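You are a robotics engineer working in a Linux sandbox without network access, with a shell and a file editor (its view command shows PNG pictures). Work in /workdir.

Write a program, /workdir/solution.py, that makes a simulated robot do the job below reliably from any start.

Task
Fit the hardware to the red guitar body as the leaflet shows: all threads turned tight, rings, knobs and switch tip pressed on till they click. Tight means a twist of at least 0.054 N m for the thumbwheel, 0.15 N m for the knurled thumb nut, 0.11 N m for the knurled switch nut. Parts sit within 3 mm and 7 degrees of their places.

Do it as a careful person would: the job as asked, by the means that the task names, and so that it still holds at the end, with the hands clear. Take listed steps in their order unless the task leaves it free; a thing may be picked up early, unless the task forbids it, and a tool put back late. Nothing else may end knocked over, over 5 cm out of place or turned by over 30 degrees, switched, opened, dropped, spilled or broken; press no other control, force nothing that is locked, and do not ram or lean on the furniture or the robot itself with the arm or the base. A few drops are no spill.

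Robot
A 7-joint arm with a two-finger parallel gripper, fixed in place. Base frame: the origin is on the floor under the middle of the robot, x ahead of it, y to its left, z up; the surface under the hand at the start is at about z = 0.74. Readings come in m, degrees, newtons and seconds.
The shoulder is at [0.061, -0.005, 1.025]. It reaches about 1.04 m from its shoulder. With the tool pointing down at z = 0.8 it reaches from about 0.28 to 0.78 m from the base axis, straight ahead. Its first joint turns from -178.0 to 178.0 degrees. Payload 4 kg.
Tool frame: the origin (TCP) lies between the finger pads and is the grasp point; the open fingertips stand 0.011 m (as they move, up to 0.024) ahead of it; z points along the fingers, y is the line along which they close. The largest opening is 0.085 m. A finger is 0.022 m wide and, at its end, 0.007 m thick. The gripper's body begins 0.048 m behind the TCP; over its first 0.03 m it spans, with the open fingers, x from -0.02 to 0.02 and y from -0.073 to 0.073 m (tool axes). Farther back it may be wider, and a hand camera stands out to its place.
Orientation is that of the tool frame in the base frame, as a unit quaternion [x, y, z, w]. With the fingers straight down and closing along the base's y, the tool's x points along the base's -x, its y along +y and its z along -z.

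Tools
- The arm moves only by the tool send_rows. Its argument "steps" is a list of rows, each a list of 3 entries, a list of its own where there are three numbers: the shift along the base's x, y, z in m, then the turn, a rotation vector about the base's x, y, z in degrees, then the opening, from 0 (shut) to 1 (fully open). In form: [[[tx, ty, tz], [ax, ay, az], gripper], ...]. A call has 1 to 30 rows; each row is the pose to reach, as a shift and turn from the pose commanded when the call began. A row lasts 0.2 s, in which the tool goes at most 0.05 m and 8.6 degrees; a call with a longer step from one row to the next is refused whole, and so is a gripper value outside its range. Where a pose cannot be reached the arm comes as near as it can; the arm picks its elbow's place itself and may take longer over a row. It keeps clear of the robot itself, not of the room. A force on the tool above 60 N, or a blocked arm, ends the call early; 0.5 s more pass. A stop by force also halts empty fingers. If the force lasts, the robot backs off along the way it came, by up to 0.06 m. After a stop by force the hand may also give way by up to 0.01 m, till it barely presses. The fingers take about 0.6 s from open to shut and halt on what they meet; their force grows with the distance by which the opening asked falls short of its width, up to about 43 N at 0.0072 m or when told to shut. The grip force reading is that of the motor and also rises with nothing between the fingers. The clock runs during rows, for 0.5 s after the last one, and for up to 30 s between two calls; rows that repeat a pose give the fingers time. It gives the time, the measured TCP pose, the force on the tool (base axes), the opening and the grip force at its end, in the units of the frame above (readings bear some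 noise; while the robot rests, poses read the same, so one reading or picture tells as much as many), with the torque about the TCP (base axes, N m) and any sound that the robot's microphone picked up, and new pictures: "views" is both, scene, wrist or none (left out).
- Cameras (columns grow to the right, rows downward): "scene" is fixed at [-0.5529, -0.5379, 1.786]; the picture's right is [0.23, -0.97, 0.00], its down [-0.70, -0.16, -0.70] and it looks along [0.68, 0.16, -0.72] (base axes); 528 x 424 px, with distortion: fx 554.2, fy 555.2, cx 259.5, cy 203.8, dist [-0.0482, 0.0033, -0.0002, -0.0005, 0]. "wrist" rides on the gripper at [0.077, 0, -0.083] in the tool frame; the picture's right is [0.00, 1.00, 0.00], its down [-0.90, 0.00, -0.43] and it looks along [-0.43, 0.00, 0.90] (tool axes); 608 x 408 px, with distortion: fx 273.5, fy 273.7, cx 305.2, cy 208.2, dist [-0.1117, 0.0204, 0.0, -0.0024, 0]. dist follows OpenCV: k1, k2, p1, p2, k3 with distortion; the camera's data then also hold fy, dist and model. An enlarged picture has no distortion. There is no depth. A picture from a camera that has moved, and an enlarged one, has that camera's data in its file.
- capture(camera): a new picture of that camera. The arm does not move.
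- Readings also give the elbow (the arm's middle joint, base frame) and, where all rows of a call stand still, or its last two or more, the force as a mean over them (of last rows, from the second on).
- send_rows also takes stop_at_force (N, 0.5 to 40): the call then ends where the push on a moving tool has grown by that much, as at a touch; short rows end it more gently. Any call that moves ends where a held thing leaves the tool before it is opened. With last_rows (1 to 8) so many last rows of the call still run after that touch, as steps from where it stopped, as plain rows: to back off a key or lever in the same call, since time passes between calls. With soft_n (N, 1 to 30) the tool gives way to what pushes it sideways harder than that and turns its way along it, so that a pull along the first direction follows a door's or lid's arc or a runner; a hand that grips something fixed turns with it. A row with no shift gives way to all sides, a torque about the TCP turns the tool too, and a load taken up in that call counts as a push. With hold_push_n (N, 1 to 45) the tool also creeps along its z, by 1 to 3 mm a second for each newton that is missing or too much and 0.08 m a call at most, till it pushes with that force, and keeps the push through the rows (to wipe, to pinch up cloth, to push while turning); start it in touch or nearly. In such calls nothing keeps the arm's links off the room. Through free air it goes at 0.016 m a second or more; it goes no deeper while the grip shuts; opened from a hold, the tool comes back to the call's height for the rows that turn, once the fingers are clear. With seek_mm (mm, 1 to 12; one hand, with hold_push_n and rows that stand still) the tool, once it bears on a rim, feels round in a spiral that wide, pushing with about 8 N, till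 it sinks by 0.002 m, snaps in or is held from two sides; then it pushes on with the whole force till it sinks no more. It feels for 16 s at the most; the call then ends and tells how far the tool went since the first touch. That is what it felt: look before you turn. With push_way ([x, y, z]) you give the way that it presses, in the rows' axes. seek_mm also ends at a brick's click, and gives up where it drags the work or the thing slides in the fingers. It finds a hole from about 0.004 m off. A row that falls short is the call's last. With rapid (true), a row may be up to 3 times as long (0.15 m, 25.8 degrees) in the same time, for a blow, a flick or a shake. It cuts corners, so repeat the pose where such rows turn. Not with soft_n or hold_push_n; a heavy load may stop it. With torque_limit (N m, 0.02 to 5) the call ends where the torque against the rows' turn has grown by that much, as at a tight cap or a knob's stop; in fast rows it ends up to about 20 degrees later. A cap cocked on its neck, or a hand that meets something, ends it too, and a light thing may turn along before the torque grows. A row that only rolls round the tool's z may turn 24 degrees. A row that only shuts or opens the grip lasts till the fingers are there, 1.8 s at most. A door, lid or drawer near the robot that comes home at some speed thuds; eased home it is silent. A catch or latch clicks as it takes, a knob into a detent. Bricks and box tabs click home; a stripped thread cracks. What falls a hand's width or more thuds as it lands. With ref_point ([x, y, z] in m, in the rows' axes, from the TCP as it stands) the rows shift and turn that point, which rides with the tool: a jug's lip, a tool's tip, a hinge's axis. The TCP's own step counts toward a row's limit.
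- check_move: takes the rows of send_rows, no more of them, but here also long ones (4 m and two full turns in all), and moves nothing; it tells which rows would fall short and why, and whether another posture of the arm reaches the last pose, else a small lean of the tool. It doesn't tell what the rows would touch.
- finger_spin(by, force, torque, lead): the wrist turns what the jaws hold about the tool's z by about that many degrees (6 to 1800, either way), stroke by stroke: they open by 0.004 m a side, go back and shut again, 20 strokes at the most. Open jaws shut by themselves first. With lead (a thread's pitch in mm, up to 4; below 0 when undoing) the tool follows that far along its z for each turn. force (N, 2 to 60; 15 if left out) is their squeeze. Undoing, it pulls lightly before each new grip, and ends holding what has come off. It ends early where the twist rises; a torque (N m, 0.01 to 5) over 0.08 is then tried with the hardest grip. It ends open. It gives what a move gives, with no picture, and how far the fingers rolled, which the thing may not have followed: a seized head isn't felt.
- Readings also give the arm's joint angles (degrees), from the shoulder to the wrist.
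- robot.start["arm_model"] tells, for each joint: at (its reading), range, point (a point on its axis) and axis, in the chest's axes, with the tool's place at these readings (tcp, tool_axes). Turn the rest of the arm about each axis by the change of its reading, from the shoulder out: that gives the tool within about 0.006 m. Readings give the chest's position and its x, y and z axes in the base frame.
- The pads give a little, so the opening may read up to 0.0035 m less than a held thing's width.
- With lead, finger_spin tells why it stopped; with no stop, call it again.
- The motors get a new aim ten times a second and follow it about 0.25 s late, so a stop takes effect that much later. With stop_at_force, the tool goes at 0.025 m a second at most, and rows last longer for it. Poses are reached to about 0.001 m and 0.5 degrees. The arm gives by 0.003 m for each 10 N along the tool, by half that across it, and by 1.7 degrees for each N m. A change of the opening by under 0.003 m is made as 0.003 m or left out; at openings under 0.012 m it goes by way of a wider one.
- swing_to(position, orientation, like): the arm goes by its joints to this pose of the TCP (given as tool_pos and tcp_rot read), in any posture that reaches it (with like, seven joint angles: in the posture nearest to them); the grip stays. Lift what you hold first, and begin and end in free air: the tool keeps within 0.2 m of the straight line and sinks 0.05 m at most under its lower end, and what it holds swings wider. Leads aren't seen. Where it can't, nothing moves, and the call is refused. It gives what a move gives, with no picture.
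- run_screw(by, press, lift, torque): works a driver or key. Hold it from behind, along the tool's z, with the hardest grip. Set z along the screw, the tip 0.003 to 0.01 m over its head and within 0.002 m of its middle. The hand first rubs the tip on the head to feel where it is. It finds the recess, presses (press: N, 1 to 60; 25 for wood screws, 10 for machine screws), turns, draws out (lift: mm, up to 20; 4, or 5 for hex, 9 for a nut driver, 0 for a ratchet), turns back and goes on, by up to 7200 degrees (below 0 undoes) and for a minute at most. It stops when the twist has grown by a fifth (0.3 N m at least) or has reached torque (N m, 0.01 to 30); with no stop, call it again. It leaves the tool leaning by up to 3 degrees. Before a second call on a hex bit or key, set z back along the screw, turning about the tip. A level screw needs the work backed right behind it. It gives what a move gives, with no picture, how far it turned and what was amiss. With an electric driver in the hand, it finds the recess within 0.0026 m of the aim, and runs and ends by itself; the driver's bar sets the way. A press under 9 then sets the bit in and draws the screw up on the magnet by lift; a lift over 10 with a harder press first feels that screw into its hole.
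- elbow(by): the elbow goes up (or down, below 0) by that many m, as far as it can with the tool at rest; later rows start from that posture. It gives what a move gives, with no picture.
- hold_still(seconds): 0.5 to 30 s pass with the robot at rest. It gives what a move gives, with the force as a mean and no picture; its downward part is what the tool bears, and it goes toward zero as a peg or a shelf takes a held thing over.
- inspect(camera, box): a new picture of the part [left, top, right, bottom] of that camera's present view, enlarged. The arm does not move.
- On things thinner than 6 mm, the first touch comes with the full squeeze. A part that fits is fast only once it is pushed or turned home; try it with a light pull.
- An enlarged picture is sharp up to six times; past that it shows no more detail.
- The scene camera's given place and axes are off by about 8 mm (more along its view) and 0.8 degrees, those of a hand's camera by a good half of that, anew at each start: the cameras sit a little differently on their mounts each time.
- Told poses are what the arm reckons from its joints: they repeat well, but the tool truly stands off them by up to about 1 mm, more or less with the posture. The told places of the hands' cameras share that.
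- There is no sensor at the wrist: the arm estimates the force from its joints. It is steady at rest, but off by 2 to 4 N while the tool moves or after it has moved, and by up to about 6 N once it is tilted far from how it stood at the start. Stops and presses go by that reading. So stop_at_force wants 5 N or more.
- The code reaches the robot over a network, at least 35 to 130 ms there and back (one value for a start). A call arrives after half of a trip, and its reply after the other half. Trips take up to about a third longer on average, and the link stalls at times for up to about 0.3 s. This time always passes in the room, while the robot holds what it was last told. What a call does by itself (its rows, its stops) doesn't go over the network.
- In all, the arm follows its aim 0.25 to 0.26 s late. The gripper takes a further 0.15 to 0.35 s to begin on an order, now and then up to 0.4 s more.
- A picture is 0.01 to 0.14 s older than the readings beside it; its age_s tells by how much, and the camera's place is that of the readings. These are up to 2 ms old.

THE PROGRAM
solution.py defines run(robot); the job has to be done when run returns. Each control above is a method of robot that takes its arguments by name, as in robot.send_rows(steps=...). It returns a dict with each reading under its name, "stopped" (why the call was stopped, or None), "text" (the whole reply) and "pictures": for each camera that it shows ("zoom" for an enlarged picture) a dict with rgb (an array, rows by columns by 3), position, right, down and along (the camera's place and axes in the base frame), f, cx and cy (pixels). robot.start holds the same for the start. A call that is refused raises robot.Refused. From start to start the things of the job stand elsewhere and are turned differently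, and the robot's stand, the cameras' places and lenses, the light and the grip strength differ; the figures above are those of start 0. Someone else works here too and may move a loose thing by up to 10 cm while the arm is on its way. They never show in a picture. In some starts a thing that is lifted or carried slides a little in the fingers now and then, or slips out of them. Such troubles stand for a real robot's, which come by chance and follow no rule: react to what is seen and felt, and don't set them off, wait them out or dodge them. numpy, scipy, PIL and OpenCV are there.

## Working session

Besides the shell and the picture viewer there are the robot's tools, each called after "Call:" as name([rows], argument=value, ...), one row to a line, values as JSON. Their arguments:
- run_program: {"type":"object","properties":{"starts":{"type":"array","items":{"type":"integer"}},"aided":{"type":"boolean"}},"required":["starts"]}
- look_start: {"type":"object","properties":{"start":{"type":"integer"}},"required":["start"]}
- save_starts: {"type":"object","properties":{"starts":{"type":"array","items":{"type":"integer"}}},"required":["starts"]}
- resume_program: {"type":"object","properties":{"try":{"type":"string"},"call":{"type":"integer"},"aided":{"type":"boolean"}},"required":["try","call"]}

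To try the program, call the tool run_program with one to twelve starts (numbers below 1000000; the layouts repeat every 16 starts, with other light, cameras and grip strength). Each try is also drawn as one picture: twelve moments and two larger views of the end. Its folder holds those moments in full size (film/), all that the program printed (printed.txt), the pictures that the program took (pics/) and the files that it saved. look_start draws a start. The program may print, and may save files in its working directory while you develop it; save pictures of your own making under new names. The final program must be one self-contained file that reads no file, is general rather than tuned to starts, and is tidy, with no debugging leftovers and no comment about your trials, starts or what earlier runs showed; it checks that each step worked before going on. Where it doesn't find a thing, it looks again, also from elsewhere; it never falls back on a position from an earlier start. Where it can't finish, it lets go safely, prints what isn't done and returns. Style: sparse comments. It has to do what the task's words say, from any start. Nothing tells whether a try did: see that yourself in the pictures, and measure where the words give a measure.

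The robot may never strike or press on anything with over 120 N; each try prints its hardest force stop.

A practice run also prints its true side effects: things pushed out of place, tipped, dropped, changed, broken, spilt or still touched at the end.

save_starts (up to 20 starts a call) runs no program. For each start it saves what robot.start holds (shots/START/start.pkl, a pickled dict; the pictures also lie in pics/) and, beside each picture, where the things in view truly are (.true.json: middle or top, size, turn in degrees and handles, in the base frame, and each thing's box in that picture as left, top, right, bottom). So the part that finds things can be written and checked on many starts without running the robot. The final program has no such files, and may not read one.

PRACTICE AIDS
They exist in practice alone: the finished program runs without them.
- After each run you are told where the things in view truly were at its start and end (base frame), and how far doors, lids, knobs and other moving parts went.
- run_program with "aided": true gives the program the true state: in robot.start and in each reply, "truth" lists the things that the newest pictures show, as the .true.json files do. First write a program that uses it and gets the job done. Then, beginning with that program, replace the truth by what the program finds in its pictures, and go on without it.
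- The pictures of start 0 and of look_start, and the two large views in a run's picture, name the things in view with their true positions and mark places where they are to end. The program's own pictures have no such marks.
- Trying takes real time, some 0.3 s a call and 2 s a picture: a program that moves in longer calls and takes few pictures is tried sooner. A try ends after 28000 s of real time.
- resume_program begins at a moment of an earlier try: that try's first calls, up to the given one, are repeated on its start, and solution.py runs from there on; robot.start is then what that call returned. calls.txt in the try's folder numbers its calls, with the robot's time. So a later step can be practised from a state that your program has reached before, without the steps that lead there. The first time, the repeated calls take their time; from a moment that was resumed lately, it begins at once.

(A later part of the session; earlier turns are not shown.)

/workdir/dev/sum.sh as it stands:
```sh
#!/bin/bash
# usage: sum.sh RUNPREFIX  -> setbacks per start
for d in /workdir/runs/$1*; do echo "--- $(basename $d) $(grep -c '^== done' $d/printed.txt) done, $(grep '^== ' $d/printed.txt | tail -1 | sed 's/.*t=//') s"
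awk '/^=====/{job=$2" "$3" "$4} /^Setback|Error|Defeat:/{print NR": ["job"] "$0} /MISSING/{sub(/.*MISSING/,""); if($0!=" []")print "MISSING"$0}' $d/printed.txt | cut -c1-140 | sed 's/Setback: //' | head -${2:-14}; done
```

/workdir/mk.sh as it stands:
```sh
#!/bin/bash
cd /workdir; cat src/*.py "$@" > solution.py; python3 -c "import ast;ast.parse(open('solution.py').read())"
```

Call:
run_program(starts=[96,97,99,101,103,105,106,107,108,109,110,111], aided=true)

```text
start 96: the program ran to its end; ended at 2019 s after 1027 calls; force stops 0; side effects: none; picture: runs/039_start96/film.png
truly, at the start (base frame, m): pickup pad middle [0.151, -0.432, 0.744], turned -133.0 degrees; silver pickup middle [0.024, -0.487, 0.751], turned 65.0 degrees; pickup pad middle [0.521, -0.099, 0.744], turned -130.0 degrees; black pickup middle [0.56, 0.051, 0.751], turned -163.0 degrees; guitar bridge middle [0.711, -0.276, 0.747], turned -122.0 degrees; tailpiece middle [0.798, -0.285, 0.747], turned 29.0 degrees; switch washer middle [0.162, -0.609, 0.746], turned -128.0 degrees; pickguard middle [0.286, -0.637, 0.749], turned -135.0 degrees; pickup ring middle [0.194, -0.532, 0.743], turned 26.0 degrees; pickup ring middle [0.595, -0.164, 0.743], turned -128.0 degrees; thumbwheel middle [0.614, -0.08, 0.747], turned -138.0 degrees; knurled thumb nut middle [0.707, -0.124, 0.745], turned -99.0 degrees; thumbwheel middle [0.655, -0.041, 0.744], turned -141.0 degrees; knurled thumb nut middle [0.526, -0.008, 0.745], turned -150.0 degrees; gold knob middle [0.104, -0.554, 0.747], turned -91.0 degrees; gold knob middle [0.71, -0.208, 0.747], turned -126.0 degrees
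truly, at the end (base frame, m): silver pickup middle [0.36, -0.381, 0.785], turned 45.0 degrees; pickup pad middle [0.359, -0.382, 0.77], turned -135.0 degrees; black pickup middle [0.423, -0.317, 0.785], turned -135.0 degrees; guitar bridge middle [0.455, -0.286, 0.801], turned -135.0 degrees; tailpiece middle [0.485, -0.254, 0.795], turned 45.0 degrees; switch washer middle [0.365, -0.506, 0.787], turned -27.0 degrees; pickguard middle [0.304, -0.332, 0.794], turned -135.0 degrees; pickup ring middle [0.423, -0.317, 0.79], turned 45.0 degrees; pickup ring middle [0.359, -0.381, 0.79], turned -135.0 degrees; thumbwheel middle [0.428, -0.26, 0.792], turned -105.0 degrees; knurled thumb nut middle [0.456, -0.226, 0.801], turned -147.0 degrees; thumbwheel middle [0.48, -0.312, 0.792], turned -149.0 degrees; knurled thumb nut middle [0.514, -0.284, 0.801], turned 149.0 degrees; gold knob middle [0.351, -0.259, 0.795], turned -44.0 degrees; gold knob middle [0.37, -0.211, 0.795], turned -143.0 degrees; black knob middle [0.406, -0.175, 0.795], turned 110.0 degrees
                                                                                                                                                                                                                                                                                                                                                                                                                                                                                                                                                                                                                                                                                                                                                                                                                                                                                                                                                                                                                                                                                                                                                                                                                                                                                                                                                                        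                                                                                                                                                                                                                                                                                                                                                                                                                                                                                                                                                                                                                                                                                                                                                                                                                                                                                                                                                                                                                                                                                                                                                                                                                 
FITTED 20

start 97: the program ran to its end; ended at 2694 s after 1310 calls; force stops 0; side effects: none; picture: runs/039_start97/film.png
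truly, at the start (base frame, m): pickup pad middle [0.525, -0.259, 0.744], turned -121.0 degrees; silver pickup middle [0.48, -0.343, 0.751], turned -74.0 degrees; pickup pad middle [0.431, 0.246, 0.744], turned -103.0 degrees; black pickup middle [0.439, 0.342, 0.751], turned -87.0 degrees; guitar bridge middle [0.781, 0.284, 0.747], turned -38.0 degrees; tailpiece middle [0.702, 0.321, 0.747], turned -179.0 degrees; switch washer middle [0.589, -0.342, 0.749], turned -90.0 degrees; pickguard middle [0.703, -0.298, 0.749], turned -90.0 degrees; pickup ring middle [0.646, -0.407, 0.745], turned 76.0 degrees; pickup ring middle [0.62, 0.258, 0.743], turned -116.0 degrees; thumbwheel middle [0.529, 0.33, 0.751], turned -90.0 degrees; knurled thumb nut middle [0.635, 0.356, 0.745], turned -35.0 degrees; thumbwheel middle [0.529, 0.38, 0.751], turned -90.0 degrees; knurled thumb nut middle [0.383, 0.191, 0.745], turned 98.0 degrees; gold knob middle [0.405, -0.421, 0.747], turned -155.0 degrees; gold knob middle [0.802, 0.371, 0.747], turned 88.0 degrees
truly, at the end (base frame, m): silver pickup middle [0.574, -0.065, 0.785], turned -90.0 degrees; black pickup middle [0.575, 0.025, 0.785], turned -90.0 degrees; guitar bridge middle [0.574, 0.069, 0.801], turned -90.0 degrees; tailpiece middle [0.573, 0.113, 0.795], turned 90.0 degrees; switch washer middle [0.665, -0.149, 0.787], turned -77.0 degrees; pickguard middle [0.5, -0.069, 0.794], turned -90.0 degrees; pickup ring middle [0.574, 0.025, 0.79], turned 90.0 degrees; pickup ring middle [0.574, -0.065, 0.79], turned -90.0 degrees; thumbwheel middle [0.611, 0.069, 0.792], turned -58.0 degrees; knurled thumb nut middle [0.533, 0.113, 0.801], turned -73.0 degrees; thumbwheel middle [0.537, 0.069, 0.792], turned -150.0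 degrees; knurled thumb nut middle [0.615, 0.113, 0.801], turned 64.0 degrees; gold knob middle [0.461, 0.063, 0.795], turned -100.0 degrees; gold knob middle [0.482, 0.015, 0.795], turned 66.0 degrees; black knob middle [0.461, 0.114, 0.795], turned -107.0 degrees; black knob middle [0.49, 0.157, 0.795], turned 140.0 degrees
                                                                                                                                                                                                                                                                                                                                                                                                                                                                                                                                                                                                                                                                                                                                                                                                                                                                                                                                                                                                                                                                                                                                                                                                                                                                                                                                                                                                                                                                                                                                                                                                                                                                                                                                                                                                                                                                                                                                                                                                                                                                                                                                                        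                                                                                                                                                                                                                                                                                                                                                                                                                                 
FITTED 20

start 99: the program ran to its end; ended at 2651 s after 1304 calls; force stops 0; side effects: none; picture: runs/039_start99/film.png
truly, at the start (base frame, m): pickup pad middle [0.038, -0.496, 0.744], turned -142.0 degrees; silver pickup middle [0.002, -0.571, 0.751], turned -138.0 degrees; pickup pad middle [0.432, -0.126, 0.744], turned -120.0 degrees; black pickup middle [0.502, -0.199, 0.751], turned -116.0 degrees; guitar bridge middle [0.531, -0.009, 0.747], turned 55.0 degrees; tailpiece middle [0.695, -0.263, 0.747], turned -163.0 degrees; switch washer middle [0.104, -0.658, 0.749], turned -135.0 degrees; pickguard middle [0.208, -0.692, 0.749], turned -130.0 degrees; pickup ring middle [0.145, -0.577, 0.743], turned -141.0 degrees; pickup ring middle [0.699, -0.393, 0.743], turned 37.0 degrees; thumbwheel middle [0.537, -0.141, 0.751], turned -135.0 degrees; knurled thumb nut middle [0.628, -0.213, 0.745], turned -71.0 degrees; thumbwheel middle [0.572, -0.105, 0.751], turned -135.0 degrees; knurled thumb nut middle [0.507, -0.093, 0.745], turned -141.0 degrees; gold knob middle [0.262, -0.805, 0.747], turned -119.0 degrees; gold knob middle [0.645, -0.153, 0.747], turned -148.0 degrees
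truly, at the end (base frame, m): silver pickup middle [0.289, -0.452, 0.785], turned -135.0 degrees; black pickup middle [0.352, -0.389, 0.785], turned -135.0 degrees; guitar bridge middle [0.383, -0.357, 0.801], turned 45.0 degrees; tailpiece middle [0.414, -0.327, 0.795], turned -134.0 degrees; switch washer middle [0.294, -0.576, 0.787], turned -129.0 degrees; pickguard middle [0.233, -0.403, 0.794], turned -136.0 degrees; pickup ring middle [0.352, -0.388, 0.79], turned -135.0 degrees; pickup ring middle [0.289, -0.452, 0.79], turned 45.0 degrees; thumbwheel middle [0.357, -0.331, 0.792], turned -164.0 degrees; knurled thumb nut middle [0.443, -0.355, 0.801], turned -103.0 degrees; thumbwheel middle [0.41, -0.383, 0.792], turned -170.0 degrees; knurled thumb nut middle [0.385, -0.297, 0.801], turned 53.0 degrees; gold knob middle [0.299, -0.282, 0.795], turned -41.0 degrees; gold knob middle [0.28, -0.331, 0.795], turned -47.0 degrees; black knob middle [0.386, -0.236, 0.795], turned -95.0 degrees; black knob middle [0.335, -0.246, 0.795], turned -143.0 degrees
                                                                                                                                                                                                                                                                                                                                                                                                                                                                                                                                                                                                                                                                                                                                                                                                                                                                                                                                                                                                                                                                                                                                                                                                                                                                                                                                                                    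                                                                                                                                                                                                                                                                                                                                                                                                                                                                                                                                                                                                                                                                                                                                                                                                                                                                                                                                                                                                                                                                                                                                                                                                                     
FITTED 20

start 101: the program ran to its end; ended at 2371 s after 1110 calls; force stops 0; side effects: none; picture: runs/039_start101/film.png
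truly, at the start (base frame, m): pickup pad middle [0.022, -0.655, 0.744], turned 1.0 degrees; silver pickup middle [0.076, -0.575, 0.751], turned -174.0 degrees; pickup pad middle [0.704, -0.121, 0.744], turned -108.0 degrees; black pickup middle [0.534, -0.015, 0.751], turned 0.0 degrees; guitar bridge middle [0.6, -0.273, 0.747], turned -141.0 degrees; tailpiece middle [0.709, -0.224, 0.747], turned -51.0 degrees; switch washer middle [0.139, -0.623, 0.749], turned -135.0 degrees; pickguard middle [0.251, -0.673, 0.749], turned -135.0 degrees; pickup ring middle [0.182, -0.573, 0.743], turned -135.0 degrees; pickup ring middle [0.529, -0.185, 0.743], turned -136.0 degrees; thumbwheel middle [0.58, -0.121, 0.744], turned -132.0 degrees; knurled thumb nut middle [0.489, -0.083, 0.745], turned 79.0 degrees; thumbwheel middle [0.634, -0.096, 0.745], turned -145.0 degrees; knurled thumb nut middle [0.652, -0.165, 0.745], turned 141.0 degrees; gold knob middle [0.312, -0.761, 0.747], turned 154.0 degrees; gold knob middle [0.756, -0.318, 0.747], turned 102.0 degrees
truly, at the end (base frame, m): silver pickup middle [0.325, -0.417, 0.785], turned -135.0 degrees; black pickup middle [0.389, -0.355, 0.785], turned 45.0 degrees; guitar bridge middle [0.419, -0.323, 0.801], turned -136.0 degrees; tailpiece middle [0.451, -0.291, 0.795], turned -135.0 degrees; switch washer middle [0.329, -0.542, 0.787], turned -123.0 degrees; pickguard middle [0.27, -0.368, 0.794], turned -135.0 degrees; pickup ring middle [0.389, -0.354, 0.79], turned -136.0 degrees; pickup ring middle [0.325, -0.417, 0.79], turned -135.0 degrees; thumbwheel middle [0.446, -0.349, 0.792], turned -109.0 degrees; knurled thumb nut middle [0.48, -0.321, 0.801], turned 33.0 degrees; thumbwheel middle [0.394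, -0.297, 0.792], turned -138.0 degrees; knurled thumb nut middle [0.422, -0.263, 0.801], turned 105.0 degrees; gold knob middle [0.317, -0.296, 0.795], turned 168.0 degrees; gold knob middle [0.336, -0.247, 0.795], turned 81.0 degrees; black knob middle [0.423, -0.201, 0.795], turned 114.0 degrees; black knob middle [0.372, -0.211, 0.795], turned 153.0 degrees
                                                                                                                                                                                                                                                                                                                                                                                                                                                                                                                                                                                                                                                                                                                                                                                                                                                                                                                                                                                                                                                                                                                                                                                                                                                                                                                                                                                                                                                                                                                                                                                                                                                                                                                                                                                                                                                                                                                                                                                                                                                                                                                    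                                                                                                                                                                                                                                                                                                                                                                                                                                                                     
FITTED 20

start 103: the program ran to its end; ended at 4709 s after 2480 calls; force stops 0; side effects: none; picture: runs/039_start103/film.png
truly, at the start (base frame, m): pickup pad middle [0.058, -0.561, 0.744], turned -130.0 degrees; silver pickup middle [0.05, -0.663, 0.751], turned -144.0 degrees; pickup pad middle [0.544, -0.095, 0.744], turned -110.0 degrees; black pickup middle [0.477, -0.157, 0.751], turned 66.0 degrees; guitar bridge middle [0.657, -0.344, 0.747], turned -102.0 degrees; tailpiece middle [0.714, -0.463, 0.747], turned -68.0 degrees; switch washer middle [0.104, -0.729, 0.749], turned -135.0 degrees; pickguard middle [0.216, -0.779, 0.749], turned -135.0 degrees; pickup ring middle [0.181, -0.688, 0.743], turned -137.0 degrees; pickup ring middle [0.513, -0.277, 0.743], turned -135.0 degrees; thumbwheel middle [0.549, -0.221, 0.744], turned -133.0 degrees; knurled thumb nut middle [0.399, -0.193, 0.745], turned -64.0 degrees; thumbwheel middle [0.572, -0.176, 0.751], turned -135.0 degrees; knurled thumb nut middle [0.481, -0.297, 0.745], turned -146.0 degrees; gold knob middle [0.341, -0.847, 0.747], turned -13.0 degrees; gold knob middle [0.765, -0.304, 0.747], turned 9.0 degrees
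truly, at the end (base frame, m): silver pickup middle [0.29, -0.522, 0.785], turned -135.0 degrees; pickup pad middle [0.288, -0.522, 0.77], turned 45.0 degrees; black pickup middle [0.353, -0.459, 0.785], turned 45.0 degrees; guitar bridge middle [0.385, -0.428, 0.801], turned -135.0 degrees; tailpiece middle [0.415, -0.397, 0.795], turned 44.0 degrees; switch washer middle [0.294, -0.646, 0.787], turned -127.0 degrees; pickguard middle [0.234, -0.473, 0.794], turned -135.0 degrees; pickup ring middle [0.353, -0.459, 0.79], turned -135.0 degrees; pickup ring middle [0.289, -0.522, 0.79], turned -135.0 degrees; thumbwheel middle [0.41, -0.454, 0.792], turned -139.0 degrees; knurled thumb nut middle [0.444, -0.426, 0.801], turned -97.0 degrees; thumbwheel middle [0.358, -0.401, 0.792], turned 24.0 degrees; knurled thumb nut middle [0.387, -0.368, 0.801], turned 142.0 degrees; gold knob middle [0.341, -0.847, 0.747], turned -13.0 degrees; gold knob middle [0.765, -0.304, 0.747], turned 9.0 degrees; black knob middle [0.01, -0.729, 0.747], turned -111.0 degrees
                                                                                                                                                                                                                                                                                                                                                                                                                                                                                                                                                                                                                                                                                                                                                                                                                                                                                                                                                                                                                                                                                                                                                                                                                                                                                                                                                                           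                                                                                                                                                                                                                                                                                                                                                                                                                                                                                                                                                                                                                                                                                                                                                                                                                                                                                                                                                                                                                                                                                                                                                                                                              
FITTED 16

start 105: the program ran to its end; ended at 2308 s after 1133 calls; force stops 1, the hardest at 60 N; side effects: none; picture: runs/039_start105/film.png
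truly, at the start (base frame, m): pickup pad middle [0.08, -0.46, 0.744], turned -138.0 degrees; silver pickup middle [0.005, -0.504, 0.751], turned 101.0 degrees; pickup pad middle [0.448, -0.064, 0.744], turned -134.0 degrees; black pickup middle [0.529, -0.042, 0.751], turned -55.0 degrees; guitar bridge middle [0.723, -0.249, 0.747], turned -46.0 degrees; tailpiece middle [0.759, -0.349, 0.747], turned -122.0 degrees; switch washer middle [0.139, -0.623, 0.749], turned -135.0 degrees; pickguard middle [0.259, -0.675, 0.749], turned -141.0 degrees; pickup ring middle [0.169, -0.567, 0.743], turned 41.0 degrees; pickup ring middle [0.558, -0.17, 0.743], turned 72.0 degrees; thumbwheel middle [0.586, -0.117, 0.744], turned -127.0 degrees; knurled thumb nut middle [0.58, 0.015, 0.745], turned -99.0 degrees; thumbwheel middle [0.607, -0.07, 0.751], turned -135.0 degrees; knurled thumb nut middle [0.438, -0.116, 0.745], turned -48.0 degrees; gold knob middle [0.025, -0.591, 0.747], turned 152.0 degrees; gold knob middle [0.629, -0.241, 0.747], turned 114.0 degrees
truly, at the end (base frame, m): silver pickup middle [0.323, -0.416, 0.785], turned -136.0 degrees; black pickup middle [0.387, -0.352, 0.785], turned -135.0 degrees; guitar bridge middle [0.418, -0.32, 0.801], turned -135.0 degrees; tailpiece middle [0.449, -0.29, 0.795], turned -135.0 degrees; switch washer middle [0.33, -0.54, 0.787], turned -170.0 degrees; pickguard middle [0.268, -0.367, 0.794], turned -135.0 degrees; pickup ring middle [0.323, -0.416, 0.79], turned 44.0 degrees; pickup ring middle [0.387, -0.352, 0.79], turned 45.0 degrees; thumbwheel middle [0.392, -0.295, 0.792], turned -157.0 degrees; knurled thumb nut middle [0.478, -0.319, 0.801], turned -166.0 degrees; thumbwheel middle [0.444,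 -0.347, 0.792], turned -171.0 degrees; knurled thumb nut middle [0.42, -0.261, 0.801], turned -120.0 degrees; gold knob middle [0.315, -0.294, 0.795], turned -161.0 degrees; gold knob middle [0.334, -0.245, 0.795], turned 95.0 degrees; black knob middle [0.37, -0.209, 0.795], turned 180.0 degrees; black knob middle [0.421, -0.199, 0.795], turned -88.0 degrees
                                                                                                                                                                                                                                                                                                                                                                                                                                                                                                                                                                                                                                                                                                                                                                                                                                                                                                                                                                                                                                                                                                                                                                                                                                                                                                                                                                                                                                                                                                                                                                                                                                                                                                                                                                                                                                                                                                                                                                                                                                                                                                                     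                                                                                                                                                                                                                                                                                                                                                                                                                                                                    
FITTED 20

start 106: the program ran to its end; ended at 2182 s after 1271 calls; force stops 0; side effects: none; picture: runs/039_start106/film.png
truly, at the start (base frame, m): pickup pad middle [0.117, -0.692, 0.744], turned -42.0 degrees; silver pickup middle [0.034, -0.605, 0.751], turned 48.0 degrees; pickup pad middle [0.545, -0.177, 0.744], turned -152.0 degrees; black pickup middle [0.575, -0.091, 0.751], turned 70.0 degrees; guitar bridge middle [0.758, -0.147, 0.747], turned -122.0 degrees; tailpiece middle [0.802, -0.423, 0.747], turned -173.0 degrees; switch washer middle [0.21, -0.694, 0.749], turned -135.0 degrees; pickguard middle [0.322, -0.743, 0.749], turned -135.0 degrees; pickup ring middle [0.173, -0.619, 0.743], turned 59.0 degrees; pickup ring middle [0.61, -0.257, 0.743], turned -133.0 degrees; thumbwheel middle [0.643, -0.176, 0.751], turned -135.0 degrees; knurled thumb nut middle [0.763, -0.298, 0.745], turned 173.0 degrees; thumbwheel middle [0.695, -0.156, 0.744], turned -144.0 degrees; knurled thumb nut middle [0.489, -0.121, 0.745], turned -83.0 degrees; gold knob middle [0.209, -0.409, 0.747], turned -18.0 degrees; gold knob middle [0.716, -0.274, 0.747], turned -9.0 degrees
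truly, at the end (base frame, m): pickup pad middle [0.117, -0.692, 0.744], turned -42.0 degrees; silver pickup middle [0.034, -0.605, 0.751], turned 48.0 degrees; pickup pad middle [0.545, -0.177, 0.744], turned -152.0 degrees; black pickup middle [0.575, -0.091, 0.751], turned 70.0 degrees; guitar bridge middle [0.758, -0.147, 0.747], turned -122.0 degrees; tailpiece middle [0.521, -0.362, 0.796], turned -135.0 degrees; switch washer middle [0.4, -0.612, 0.787], turned -125.0 degrees; pickguard middle [0.322, -0.743, 0.749], turned -135.0 degrees; pickup ring middle [0.173, -0.619, 0.743], turned 59.0 degrees; pickup ring middle [0.61, -0.257, 0.743], turned -133.0 degrees; thumbwheel middle [0.516, -0.419, 0.792], turned -175.0 degrees; knurled thumb nut middle [0.763, -0.298, 0.745], turned 173.0 degrees; thumbwheel middle [0.463, -0.367, 0.792], turned -168.0 degrees; knurled thumb nut middle [0.489, -0.121, 0.745], turned -83.0 degrees; gold knob middle [0.209, -0.409, 0.747], turned -18.0 degrees; gold knob middle [0.716, -0.274, 0.747], turned -9.0 degrees
                                                                                                                                                                                                                                                                                                                                                                                                                                                                                                                                                                                                                                                                                                                                                                                                                                                                                                                                                                                                                                                                                                                                                                                                                                                                                                                                                                      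                                                                                                                                                                                                                                                                                                                                                                                                                                                                                                                                                                                                                                                                                                                                                                                                                                                                                                                                                                                                                                                                                                                                                                                                                    
FITTED 4

start 107: the program ran to its end; ended at 2772 s after 1419 calls; force stops 0; side effects: none; picture: runs/039_start107/film.png
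truly, at the start (base frame, m): pickup pad middle [0.149, -0.51, 0.744], turned -38.0 degrees; silver pickup middle [0.068, -0.56, 0.751], turned -118.0 degrees; pickup pad middle [0.454, -0.107, 0.744], turned -136.0 degrees; black pickup middle [0.505, -0.011, 0.751], turned -16.0 degrees; guitar bridge middle [0.531, -0.186, 0.747], turned -143.0 degrees; tailpiece middle [0.699, -0.237, 0.747], turned -67.0 degrees; switch washer middle [0.164, -0.613, 0.749], turned -135.0 degrees; pickguard middle [0.257, -0.676, 0.749], turned -138.0 degrees; pickup ring middle [0.195, -0.598, 0.744], turned 94.0 degrees; pickup ring middle [0.612, -0.032, 0.744], turned 83.0 degrees; thumbwheel middle [0.572, -0.105, 0.751], turned -135.0 degrees; knurled thumb nut middle [0.589, -0.238, 0.745], turned 94.0 degrees; thumbwheel middle [0.625, -0.083, 0.744], turned -136.0 degrees; knurled thumb nut middle [0.335, -0.127, 0.745], turned -163.0 degrees; gold knob middle [-0.037, -0.551, 0.747], turned -47.0 degrees; gold knob middle [0.683, -0.138, 0.747], turned -17.0 degrees
truly, at the end (base frame, m): silver pickup middle [0.325, -0.416, 0.785], turned -135.0 degrees; black pickup middle [0.39, -0.352, 0.785], turned -135.0 degrees; guitar bridge middle [0.42, -0.321, 0.801], turned -135.0 degrees; tailpiece middle [0.451, -0.29, 0.795], turned -135.0 degrees; switch washer middle [0.33, -0.54, 0.787], turned -178.0 degrees; pickguard middle [0.27, -0.366, 0.794], turned -135.0 degrees; pickup ring middle [0.389, -0.352, 0.79], turned 45.0 degrees; pickup ring middle [0.325, -0.416, 0.79], turned 45.0 degrees; thumbwheel middle [0.446, -0.348, 0.792], turned 167.0 degrees; knurled thumb nut middle [0.423, -0.261, 0.801], turned 55.0 degrees; thumbwheel middle [0.394,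 -0.295, 0.792], turned -103.0 degrees; knurled thumb nut middle [0.48, -0.319, 0.801], turned 169.0 degrees; gold knob middle [0.317, -0.294, 0.795], turned 10.0 degrees; gold knob middle [0.336, -0.245, 0.795], turned -47.0 degrees; black knob middle [0.424, -0.2, 0.795], turned 19.0 degrees; black knob middle [0.373, -0.209, 0.795], turned -153.0 degrees
                                                                                                                                                                                                                                                                                                                                                                                                                                                                                                                                                                                                                                                                                                                                                                                                                                                                                                                                                                                                                                                                                                                                                                                                                                                                                                                                                                                                                                                                                                                                                                                                                                                                                                                                                                                                                                                                                                                                                                                                                                                                                                                        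                                                                                                                                                                                                                                                                                                                                                                                                                                                                 
FITTED 20

start 108: the program ran to its end; ended at 2373 s after 1219 calls; force stops 0; side effects: none; picture: runs/039_start108/film.png
truly, at the start (base frame, m): pickup pad middle [0.541, -0.42, 0.744], turned 104.0 degrees; silver pickup middle [0.435, -0.452, 0.751], turned -87.0 degrees; pickup pad middle [0.383, 0.123, 0.744], turned -90.0 degrees; black pickup middle [0.359, 0.215, 0.751], turned 9.0 degrees; guitar bridge middle [0.802, 0.189, 0.747], turned 49.0 degrees; tailpiece middle [0.768, 0.116, 0.747], turned -74.0 degrees; switch washer middle [0.549, -0.513, 0.746], turned -85.0 degrees; pickguard middle [0.653, -0.448, 0.749], turned -90.0 degrees; pickup ring middle [0.772, -0.488, 0.743], turned 85.0 degrees; pickup ring middle [0.495, 0.101, 0.743], turned -87.0 degrees; thumbwheel middle [0.479, 0.18, 0.751], turned -90.0 degrees; knurled thumb nut middle [0.41, 0.227, 0.745], turned 88.0 degrees; thumbwheel middle [0.494, 0.229, 0.744], turned -99.0 degrees; knurled thumb nut middle [0.344, 0.15, 0.745], turned -172.0 degrees; gold knob middle [0.355, -0.421, 0.747], turned -125.0 degrees; gold knob middle [0.675, 0.211, 0.747], turned -89.0 degrees
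truly, at the end (base frame, m): silver pickup middle [0.522, -0.213, 0.785], turned -91.0 degrees; black pickup middle [0.523, -0.124, 0.785], turned 90.0 degrees; guitar bridge middle [0.522, -0.08, 0.801], turned 90.0 degrees; tailpiece middle [0.523, -0.035, 0.795], turned -89.0 degrees; switch washer middle [0.614, -0.298, 0.787], turned -18.0 degrees; pickguard middle [0.448, -0.217, 0.794], turned -90.0 degrees; pickup ring middle [0.523, -0.123, 0.79], turned 90.0 degrees; pickup ring middle [0.522, -0.213, 0.79], turned 90.0 degrees; thumbwheel middle [0.486, -0.079, 0.792], turned -168.0 degrees; knurled thumb nut middle [0.564, -0.035, 0.801], turned 56.0 degrees; thumbwheel middle [0.56, -0.079, 0.792], turned -106.0 degrees; knurled thumb nut middle [0.482, -0.035, 0.801], turned -143.0 degrees; gold knob middle [0.41, -0.085, 0.795], turned -87.0 degrees; gold knob middle [0.431, -0.133, 0.795], turned -129.0 degrees; black knob middle [0.439, 0.009, 0.795], turned 7.0 degrees; black knob middle [0.41, -0.034, 0.795], turned 26.0 degrees
                                                                                                                                                                                                                                                                                                                                                                                                                                                                                                                                                                                                                                                                                                                                                                                                                                                                                                                                                                                                                                                                                                                                                                                                                                                                                                                                                                                  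                                                                                                                                                                                                                                                                                                                                                                                                                                                                                                                                                                                                                                                                                                                                                                                                                                                                                                                                                                                                                                                                                                                                                                                                       
FITTED 20

start 109: the program ran to its end; ended at 2111 s after 1027 calls; force stops 0; side effects: none; picture: runs/039_start109/film.png
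truly, at the start (base frame, m): pickup pad middle [0.123, -0.481, 0.744], turned -154.0 degrees; silver pickup middle [0.071, -0.559, 0.751], turned -18.0 degrees; pickup pad middle [0.509, -0.1, 0.744], turned -132.0 degrees; black pickup middle [0.636, 0.003, 0.751], turned -154.0 degrees; guitar bridge middle [0.628, -0.16, 0.747], turned 57.0 degrees; tailpiece middle [0.704, -0.249, 0.747], turned -160.0 degrees; switch washer middle [0.206, -0.646, 0.746], turned -143.0 degrees; pickguard middle [0.314, -0.657, 0.749], turned -130.0 degrees; pickup ring middle [0.19, -0.53, 0.743], turned -41.0 degrees; pickup ring middle [0.762, -0.148, 0.743], turned 111.0 degrees; thumbwheel middle [0.643, -0.105, 0.751], turned -135.0 degrees; knurled thumb nut middle [0.572, -0.039, 0.745], turned -26.0 degrees; thumbwheel middle [0.678, -0.07, 0.751], turned -135.0 degrees; knurled thumb nut middle [0.611, -0.074, 0.745], turned 121.0 degrees; gold knob middle [0.483, -0.771, 0.747], turned 72.0 degrees; gold knob middle [0.839, -0.171, 0.747], turned 102.0 degrees
truly, at the end (base frame, m): silver pickup middle [0.394, -0.416, 0.785], turned 45.0 degrees; black pickup middle [0.458, -0.353, 0.785], turned -135.0 degrees; guitar bridge middle [0.489, -0.321, 0.801], turned 45.0 degrees; tailpiece middle [0.52, -0.29, 0.795], turned -136.0 degrees; switch washer middle [0.399, -0.54, 0.787], turned -85.0 degrees; pickguard middle [0.339, -0.366, 0.794], turned -135.0 degrees; pickup ring middle [0.458, -0.352, 0.79], turned 45.0 degrees; pickup ring middle [0.394, -0.416, 0.79], turned 45.0 degrees; thumbwheel middle [0.515, -0.348, 0.792], turned -159.0 degrees; knurled thumb nut middle [0.491, -0.261, 0.801], turned -72.0 degrees; thumbwheel middle [0.463, -0.295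, 0.792], turned -167.0 degrees; knurled thumb nut middle [0.549, -0.319, 0.801], turned 73.0 degrees; gold knob middle [0.386, -0.294, 0.795], turned -65.0 degrees; gold knob middle [0.405, -0.245, 0.795], turned 86.0 degrees; black knob middle [0.492, -0.2, 0.795], turned -1.0 degrees; black knob middle [0.441, -0.209, 0.795], turned 134.0 degrees
                                                                                                                                                                                                                                                                                                                                                                                                                                                                                                                                                                                                                                                                                                                                                                                                                                                                                                                                                                                                                                                                                                                                                                                                                                                                                                                                                                                                                                                                                                                                                                                                                                                                                                                                                                                                                                                                                                                                                                                                                                                                                                                                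                                                                                                                                                                                                                                                                                                                                                                                                                                                         
FITTED 20

start 110: the program ran to its end; ended at 3546 s after 1797 calls; force stops 0; side effects: none; picture: runs/039_start110/film.png
truly, at the start (base frame, m): pickup pad middle [0.172, -0.551, 0.744], turned -136.0 degrees; silver pickup middle [0.079, -0.565, 0.751], turned -37.0 degrees; pickup pad middle [0.551, -0.165, 0.744], turned 131.0 degrees; black pickup middle [0.616, -0.099, 0.751], turned 139.0 degrees; guitar bridge middle [0.636, -0.312, 0.747], turned -135.0 degrees; tailpiece middle [0.764, -0.289, 0.747], turned 49.0 degrees; switch washer middle [0.208, -0.717, 0.746], turned -133.0 degrees; pickguard middle [0.322, -0.743, 0.749], turned -135.0 degrees; pickup ring middle [0.233, -0.643, 0.743], turned 33.0 degrees; pickup ring middle [0.659, -0.224, 0.744], turned -91.0 degrees; thumbwheel middle [0.643, -0.176, 0.751], turned -135.0 degrees; knurled thumb nut middle [0.416, -0.189, 0.745], turned 54.0 degrees; thumbwheel middle [0.679, -0.14, 0.751], turned -143.0 degrees; knurled thumb nut middle [0.519, -0.118, 0.745], turned 132.0 degrees; gold knob middle [0.115, -0.62, 0.747], turned -18.0 degrees; gold knob middle [0.722, -0.322, 0.747], turned -113.0 degrees
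truly, at the end (base frame, m): silver pickup middle [0.396, -0.488, 0.785], turned 44.0 degrees; pickup pad middle [0.395, -0.488, 0.77], turned 44.0 degrees; black pickup middle [0.459, -0.424, 0.785], turned 45.0 degrees; guitar bridge middle [0.49, -0.393, 0.801], turned 44.0 degrees; tailpiece middle [0.522, -0.361, 0.795], turned 45.0 degrees; switch washer middle [0.401, -0.612, 0.787], turned -108.0 degrees; pickguard middle [0.34, -0.438, 0.794], turned -135.0 degrees; pickup ring middle [0.395, -0.487, 0.79], turned 45.0 degrees; pickup ring middle [0.459, -0.424, 0.79], turned -135.0 degrees; thumbwheel middle [0.516, -0.419, 0.792], turned -84.0 degrees; knurled thumb nut middle [0.492, -0.333, 0.801], turned 2.0 degrees; thumbwheel middle [0.464, -0.367, 0.792], turned -164.0 degrees; knurled thumb nut middle [0.55, -0.391, 0.801], turned 84.0 degrees; gold knob middle [0.406, -0.317, 0.795], turned 26.0 degrees; gold knob middle [0.387, -0.366, 0.795], turned 131.0 degrees; black knob middle [0.442, -0.281, 0.795], turned -21.0 degrees
                                                                                                                                                                                                                                                                                                                                                                                                                                                                                                                                                                                                                                                                                                                                                                                                                                                                                                                                                                                                                                                                                                                                                                                                                                                                                                                                                                                   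                                                                                                                                                                                                                                                                                                                                                                                                                                                                                                                                                                                                                                                                                                                                                                                                                                                                                                                                                                                                                                                                                                                                                                                                      
FITTED 20

start 111: the program ran to its end; ended at 2161 s after 1056 calls; force stops 0; side effects: none; picture: runs/039_start111/film.png
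truly, at the start (base frame, m): pickup pad middle [-0.015, -0.597, 0.744], turned -159.0 degrees; silver pickup middle [-0.071, -0.688, 0.751], turned -143.0 degrees; pickup pad middle [0.332, -0.188, 0.744], turned -135.0 degrees; black pickup middle [0.457, -0.076, 0.751], turned 47.0 degrees; guitar bridge middle [0.545, -0.328, 0.747], turned -143.0 degrees; tailpiece middle [0.617, -0.442, 0.747], turned -56.0 degrees; switch washer middle [0.033, -0.729, 0.749], turned -135.0 degrees; pickguard middle [0.145, -0.779, 0.749], turned -135.0 degrees; pickup ring middle [0.096, -0.707, 0.743], turned -133.0 degrees; pickup ring middle [0.435, -0.268, 0.743], turned -130.0 degrees; thumbwheel middle [0.466, -0.211, 0.751], turned -135.0 degrees; knurled thumb nut middle [0.41, -0.148, 0.745], turned 60.0 degrees; thumbwheel middle [0.516, -0.188, 0.744], turned -139.0 degrees; knurled thumb nut middle [0.537, -0.137, 0.745], turned -90.0 degrees; gold knob middle [-0.137, -0.608, 0.747], turned 79.0 degrees; gold knob middle [0.551, -0.247, 0.747], turned 144.0 degrees
truly, at the end (base frame, m): silver pickup middle [0.218, -0.522, 0.785], turned -135.0 degrees; black pickup middle [0.282, -0.459, 0.785], turned 45.0 degrees; guitar bridge middle [0.313, -0.427, 0.801], turned -135.0 degrees; tailpiece middle [0.345, -0.396, 0.795], turned -136.0 degrees; switch washer middle [0.224, -0.646, 0.787], turned -118.0 degrees; pickguard middle [0.163, -0.472, 0.794], turned -135.0 degrees; pickup ring middle [0.282, -0.459, 0.79], turned -135.0 degrees; pickup ring middle [0.219, -0.522, 0.79], turned -135.0 degrees; thumbwheel middle [0.34, -0.454, 0.792], turned -161.0 degrees; knurled thumb nut middle [0.316, -0.367, 0.801], turned -3.0 degrees; thumbwheel middle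 [0.288, -0.401, 0.792], turned -122.0 degrees; knurled thumb nut middle [0.374, -0.426, 0.801], turned -143.0 degrees; gold knob middle [0.21, -0.4, 0.795], turned 116.0 degrees; gold knob middle [0.23, -0.352, 0.795], turned 108.0 degrees; black knob middle [0.266, -0.316, 0.795], turned 108.0 degrees; black knob middle [0.317, -0.306, 0.795], turned -127.0 degrees
                                                                                                                                                                                                                                                                                                                                                                                                                                                                                                                                                                                                                                                                                                                                                                                                                                                                                                                                                                                                                                                                                                                                                                                                                                                                                                                                                                                                                                                                                                                                                                                                                                                                                                                                                                                                                                                                                                                                                                                                                                                                                                              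                                                                                                                                                                                                                                                                                                                                                                                                                                                                           
FITTED 20
```

```bash
cd /workdir; ./mk.sh; for d in runs/039_*; do echo "$(basename $d) drops $(grep -c '^DROP' $d/printed.txt) setbacks $(grep -c '^Setback' $d/printed.txt)"; done; dev/sum.sh 039_start103 70; dev/sum.sh 039_start106 60
```

```text
039_start101 drops 4 setbacks 5
039_start103 drops 9 setbacks 42
039_start105 drops 9 setbacks 11
039_start106 drops 1 setbacks 40
039_start107 drops 9 setbacks 14
039_start108 drops 11 setbacks 11
039_start109 drops 4 setbacks 5
039_start110 drops 15 setbacks 21
039_start111 drops 8 setbacks 8
039_start96 drops 9 setbacks 8
039_start97 drops 9 setbacks 10
039_start99 drops 10 setbacks 11
--- 039_start103 16 done, 4701 s
34: [thumbwheel (-89, -37)] the arm was held up on its way (the held thing left the tool).
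66: [thumbwheel (-89, -37)] the thumbwheel had to be dragged to a better place.
100: [thumbwheel (-89, -37)] the thumbwheel had to be dragged to a better place.
114: [thumbwheel (-89, -37)] the thumbwheel had to be dragged to a better place.
139: [thumbwheel (-89, -37)] the thumbwheel does not catch, so it is taken to be upside down.
153: [thumbwheel (-89, -37)] the thumbwheel is not where it was.
168: [thumbwheel (-89, -37)] the thumbwheel has slipped out of the fingers.
183: [thumbwheel (-89, -37)] the thumbwheel does not catch, so it is taken to be upside down.
197: [thumbwheel (-89, -37)] the thumbwheel is not where it was.
227: [thumbwheel (-89, -37)] the thumbwheel does not catch, so it is taken to be upside down.
241: [thumbwheel (-89, -37)] the thumbwheel is not where it was.
254: [thumbwheel (-89, -37)] the arm was held up on its way (the held thing left the tool).
268: [thumbwheel (-89, -37)] the arm was held up on its way (the held thing left the tool).
375: [thumb nut (-133,] the arm was held up on its way (the held thing left the tool).
391: [thumb nut (-133,] the thumb nut has slipped out of the fingers.
448: [pad (-45, 0)] the arm was held up on its way (the held thing left the tool).
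507: [silver pickup (45,] the arm was held up on its way (the held thing left the tool).
590: [pickguard (48.8, -73.3)] the arm was held up on its way (the held thing left the tool).
604: [pickguard (48.8, -73.3)] the pickguard was not gripped.
615: [pickguard (48.8, -73.3)] the pickguard had to be dragged to a better place.
627: [pickguard (48.8, -73.3)] the pickguard had to be dragged to a better place.
640: [pickguard (48.8, -73.3)] the pickguard had to be dragged to a better place.
653: [pickguard (48.8, -73.3)] the pickguard was not gripped.
665: [pickguard (48.8, -73.3)] the pickguard had to be dragged to a better place.
677: [pickguard (48.8, -73.3)] the pickguard had to be dragged to a better place.
688: [pickguard (48.8, -73.3)] the pickguard had to be dragged to a better place.
701: [pickguard (48.8, -73.3)] the pickguard had to be dragged to a better place.
712: [pickguard (48.8, -73.3)] the pickguard had to be dragged to a better place.
724: [pickguard (48.8, -73.3)] the pickguard was not gripped.
735: [pickguard (48.8, -73.3)] the pickguard had to be dragged to a better place.
746: [pickguard (48.8, -73.3)] the pickguard had to be dragged to a better place.
758: [pickguard (48.8, -73.3)] the pickguard had to be dragged to a better place.
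769: [pickguard (48.8, -73.3)] the pickguard had to be dragged to a better place.
780: [pickguard (48.8, -73.3)] the pickguard had to be dragged to a better place.
791: [pickguard (48.8, -73.3)] the pickguard had to be dragged to a better place.
802: [pickguard (48.8, -73.3)] the pickguard had to be dragged to a better place.
814: [pickguard (48.8, -73.3)] the pickguard had to be dragged to a better place.
825: [pickguard (48.8, -73.3)] the pickguard had to be dragged to a better place.
837: [pickguard (48.8, -73.3)] the pickguard had to be dragged to a better place.
848: [pickguard (48.8, -73.3)] the pickguard had to be dragged to a better place.
859: [pickguard (48.8, -73.3)] the pickguard had to be dragged to a better place.
871: [pickguard (48.8, -73.3)] the pickguard had to be dragged to a better place.
942: [black knob (-177,] <run_path>.Defeat: it takes too long
--- 039_start106 4 done, 479 s
93: [switch nut (129,] the arm was held up on its way (the held thing left the tool).
102: [switch nut (129,] the switch nut cannot be gripped where it seems to lie.
110: [switch nut (129,] the switch nut cannot be gripped where it seems to lie.
118: [switch nut (129,] the switch nut cannot be gripped where it seems to lie.
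128: [switch nut (129,] the switch nut cannot be gripped where it seems to lie.
137: [switch nut (129,] the switch nut cannot be gripped where it seems to lie.
146: [switch nut (129,] the switch nut cannot be gripped where it seems to lie.
155: [switch nut (129,] the switch nut cannot be gripped where it seems to lie.
164: [switch nut (129,] the switch nut cannot be gripped where it seems to lie.
173: [switch nut (129,] the switch nut cannot be gripped where it seems to lie.
182: [switch nut (129,] the switch nut cannot be gripped where it seems to lie.
195: [switch nut (129,] the switch nut cannot be gripped where it seems to lie.
204: [switch nut (129,] the switch nut cannot be gripped where it seems to lie.
212: [switch nut (129,] the switch nut cannot be gripped where it seems to lie.
221: [switch nut (129,] the switch nut cannot be gripped where it seems to lie.
229: [switch nut (129,] the switch nut cannot be gripped where it seems to lie.
238: [switch nut (129,] the switch nut cannot be gripped where it seems to lie.
247: [switch nut (129,] the switch nut cannot be gripped where it seems to lie.
256: [switch nut (129,] the switch nut cannot be gripped where it seems to lie.
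266: [switch nut (129,] the switch nut cannot be gripped where it seems to lie.
274: [switch nut (129,] the switch nut cannot be gripped where it seems to lie.
283: [switch nut (129,] the switch nut cannot be gripped where it seems to lie.
292: [switch nut (129,] the switch nut cannot be gripped where it seems to lie.
306: [switch nut (129,] the switch nut cannot be gripped where it seems to lie.
316: [switch nut (129,] the switch nut cannot be gripped where it seems to lie.
325: [switch nut (129,] the switch nut cannot be gripped where it seems to lie.
334: [switch nut (129,] the switch nut cannot be gripped where it seems to lie.
347: [switch nut (129,] the switch nut cannot be gripped where it seems to lie.
356: [switch nut (129,] the switch nut cannot be gripped where it seems to lie.
366: [switch nut (129,] the switch nut cannot be gripped where it seems to lie.
375: [switch nut (129,] the switch nut cannot be gripped where it seems to lie.
384: [switch nut (129,] the switch nut cannot be gripped where it seems to lie.
393: [switch nut (129,] the switch nut cannot be gripped where it seems to lie.
401: [switch nut (129,] the switch nut cannot be gripped where it seems to lie.
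410: [switch nut (129,] the switch nut cannot be gripped where it seems to lie.
419: [switch nut (129,] the switch nut cannot be gripped where it seems to lie.
428: [switch nut (129,] the switch nut cannot be gripped where it seems to lie.
436: [switch nut (129,] the switch nut cannot be gripped where it seems to lie.
444: [switch nut (129,] the switch nut cannot be gripped where it seems to lie.
453: [switch nut (129,] the switch nut cannot be gripped where it seems to lie.
460: [switch nut (129,] <run_path>.Defeat: too many setbacks in a row
```

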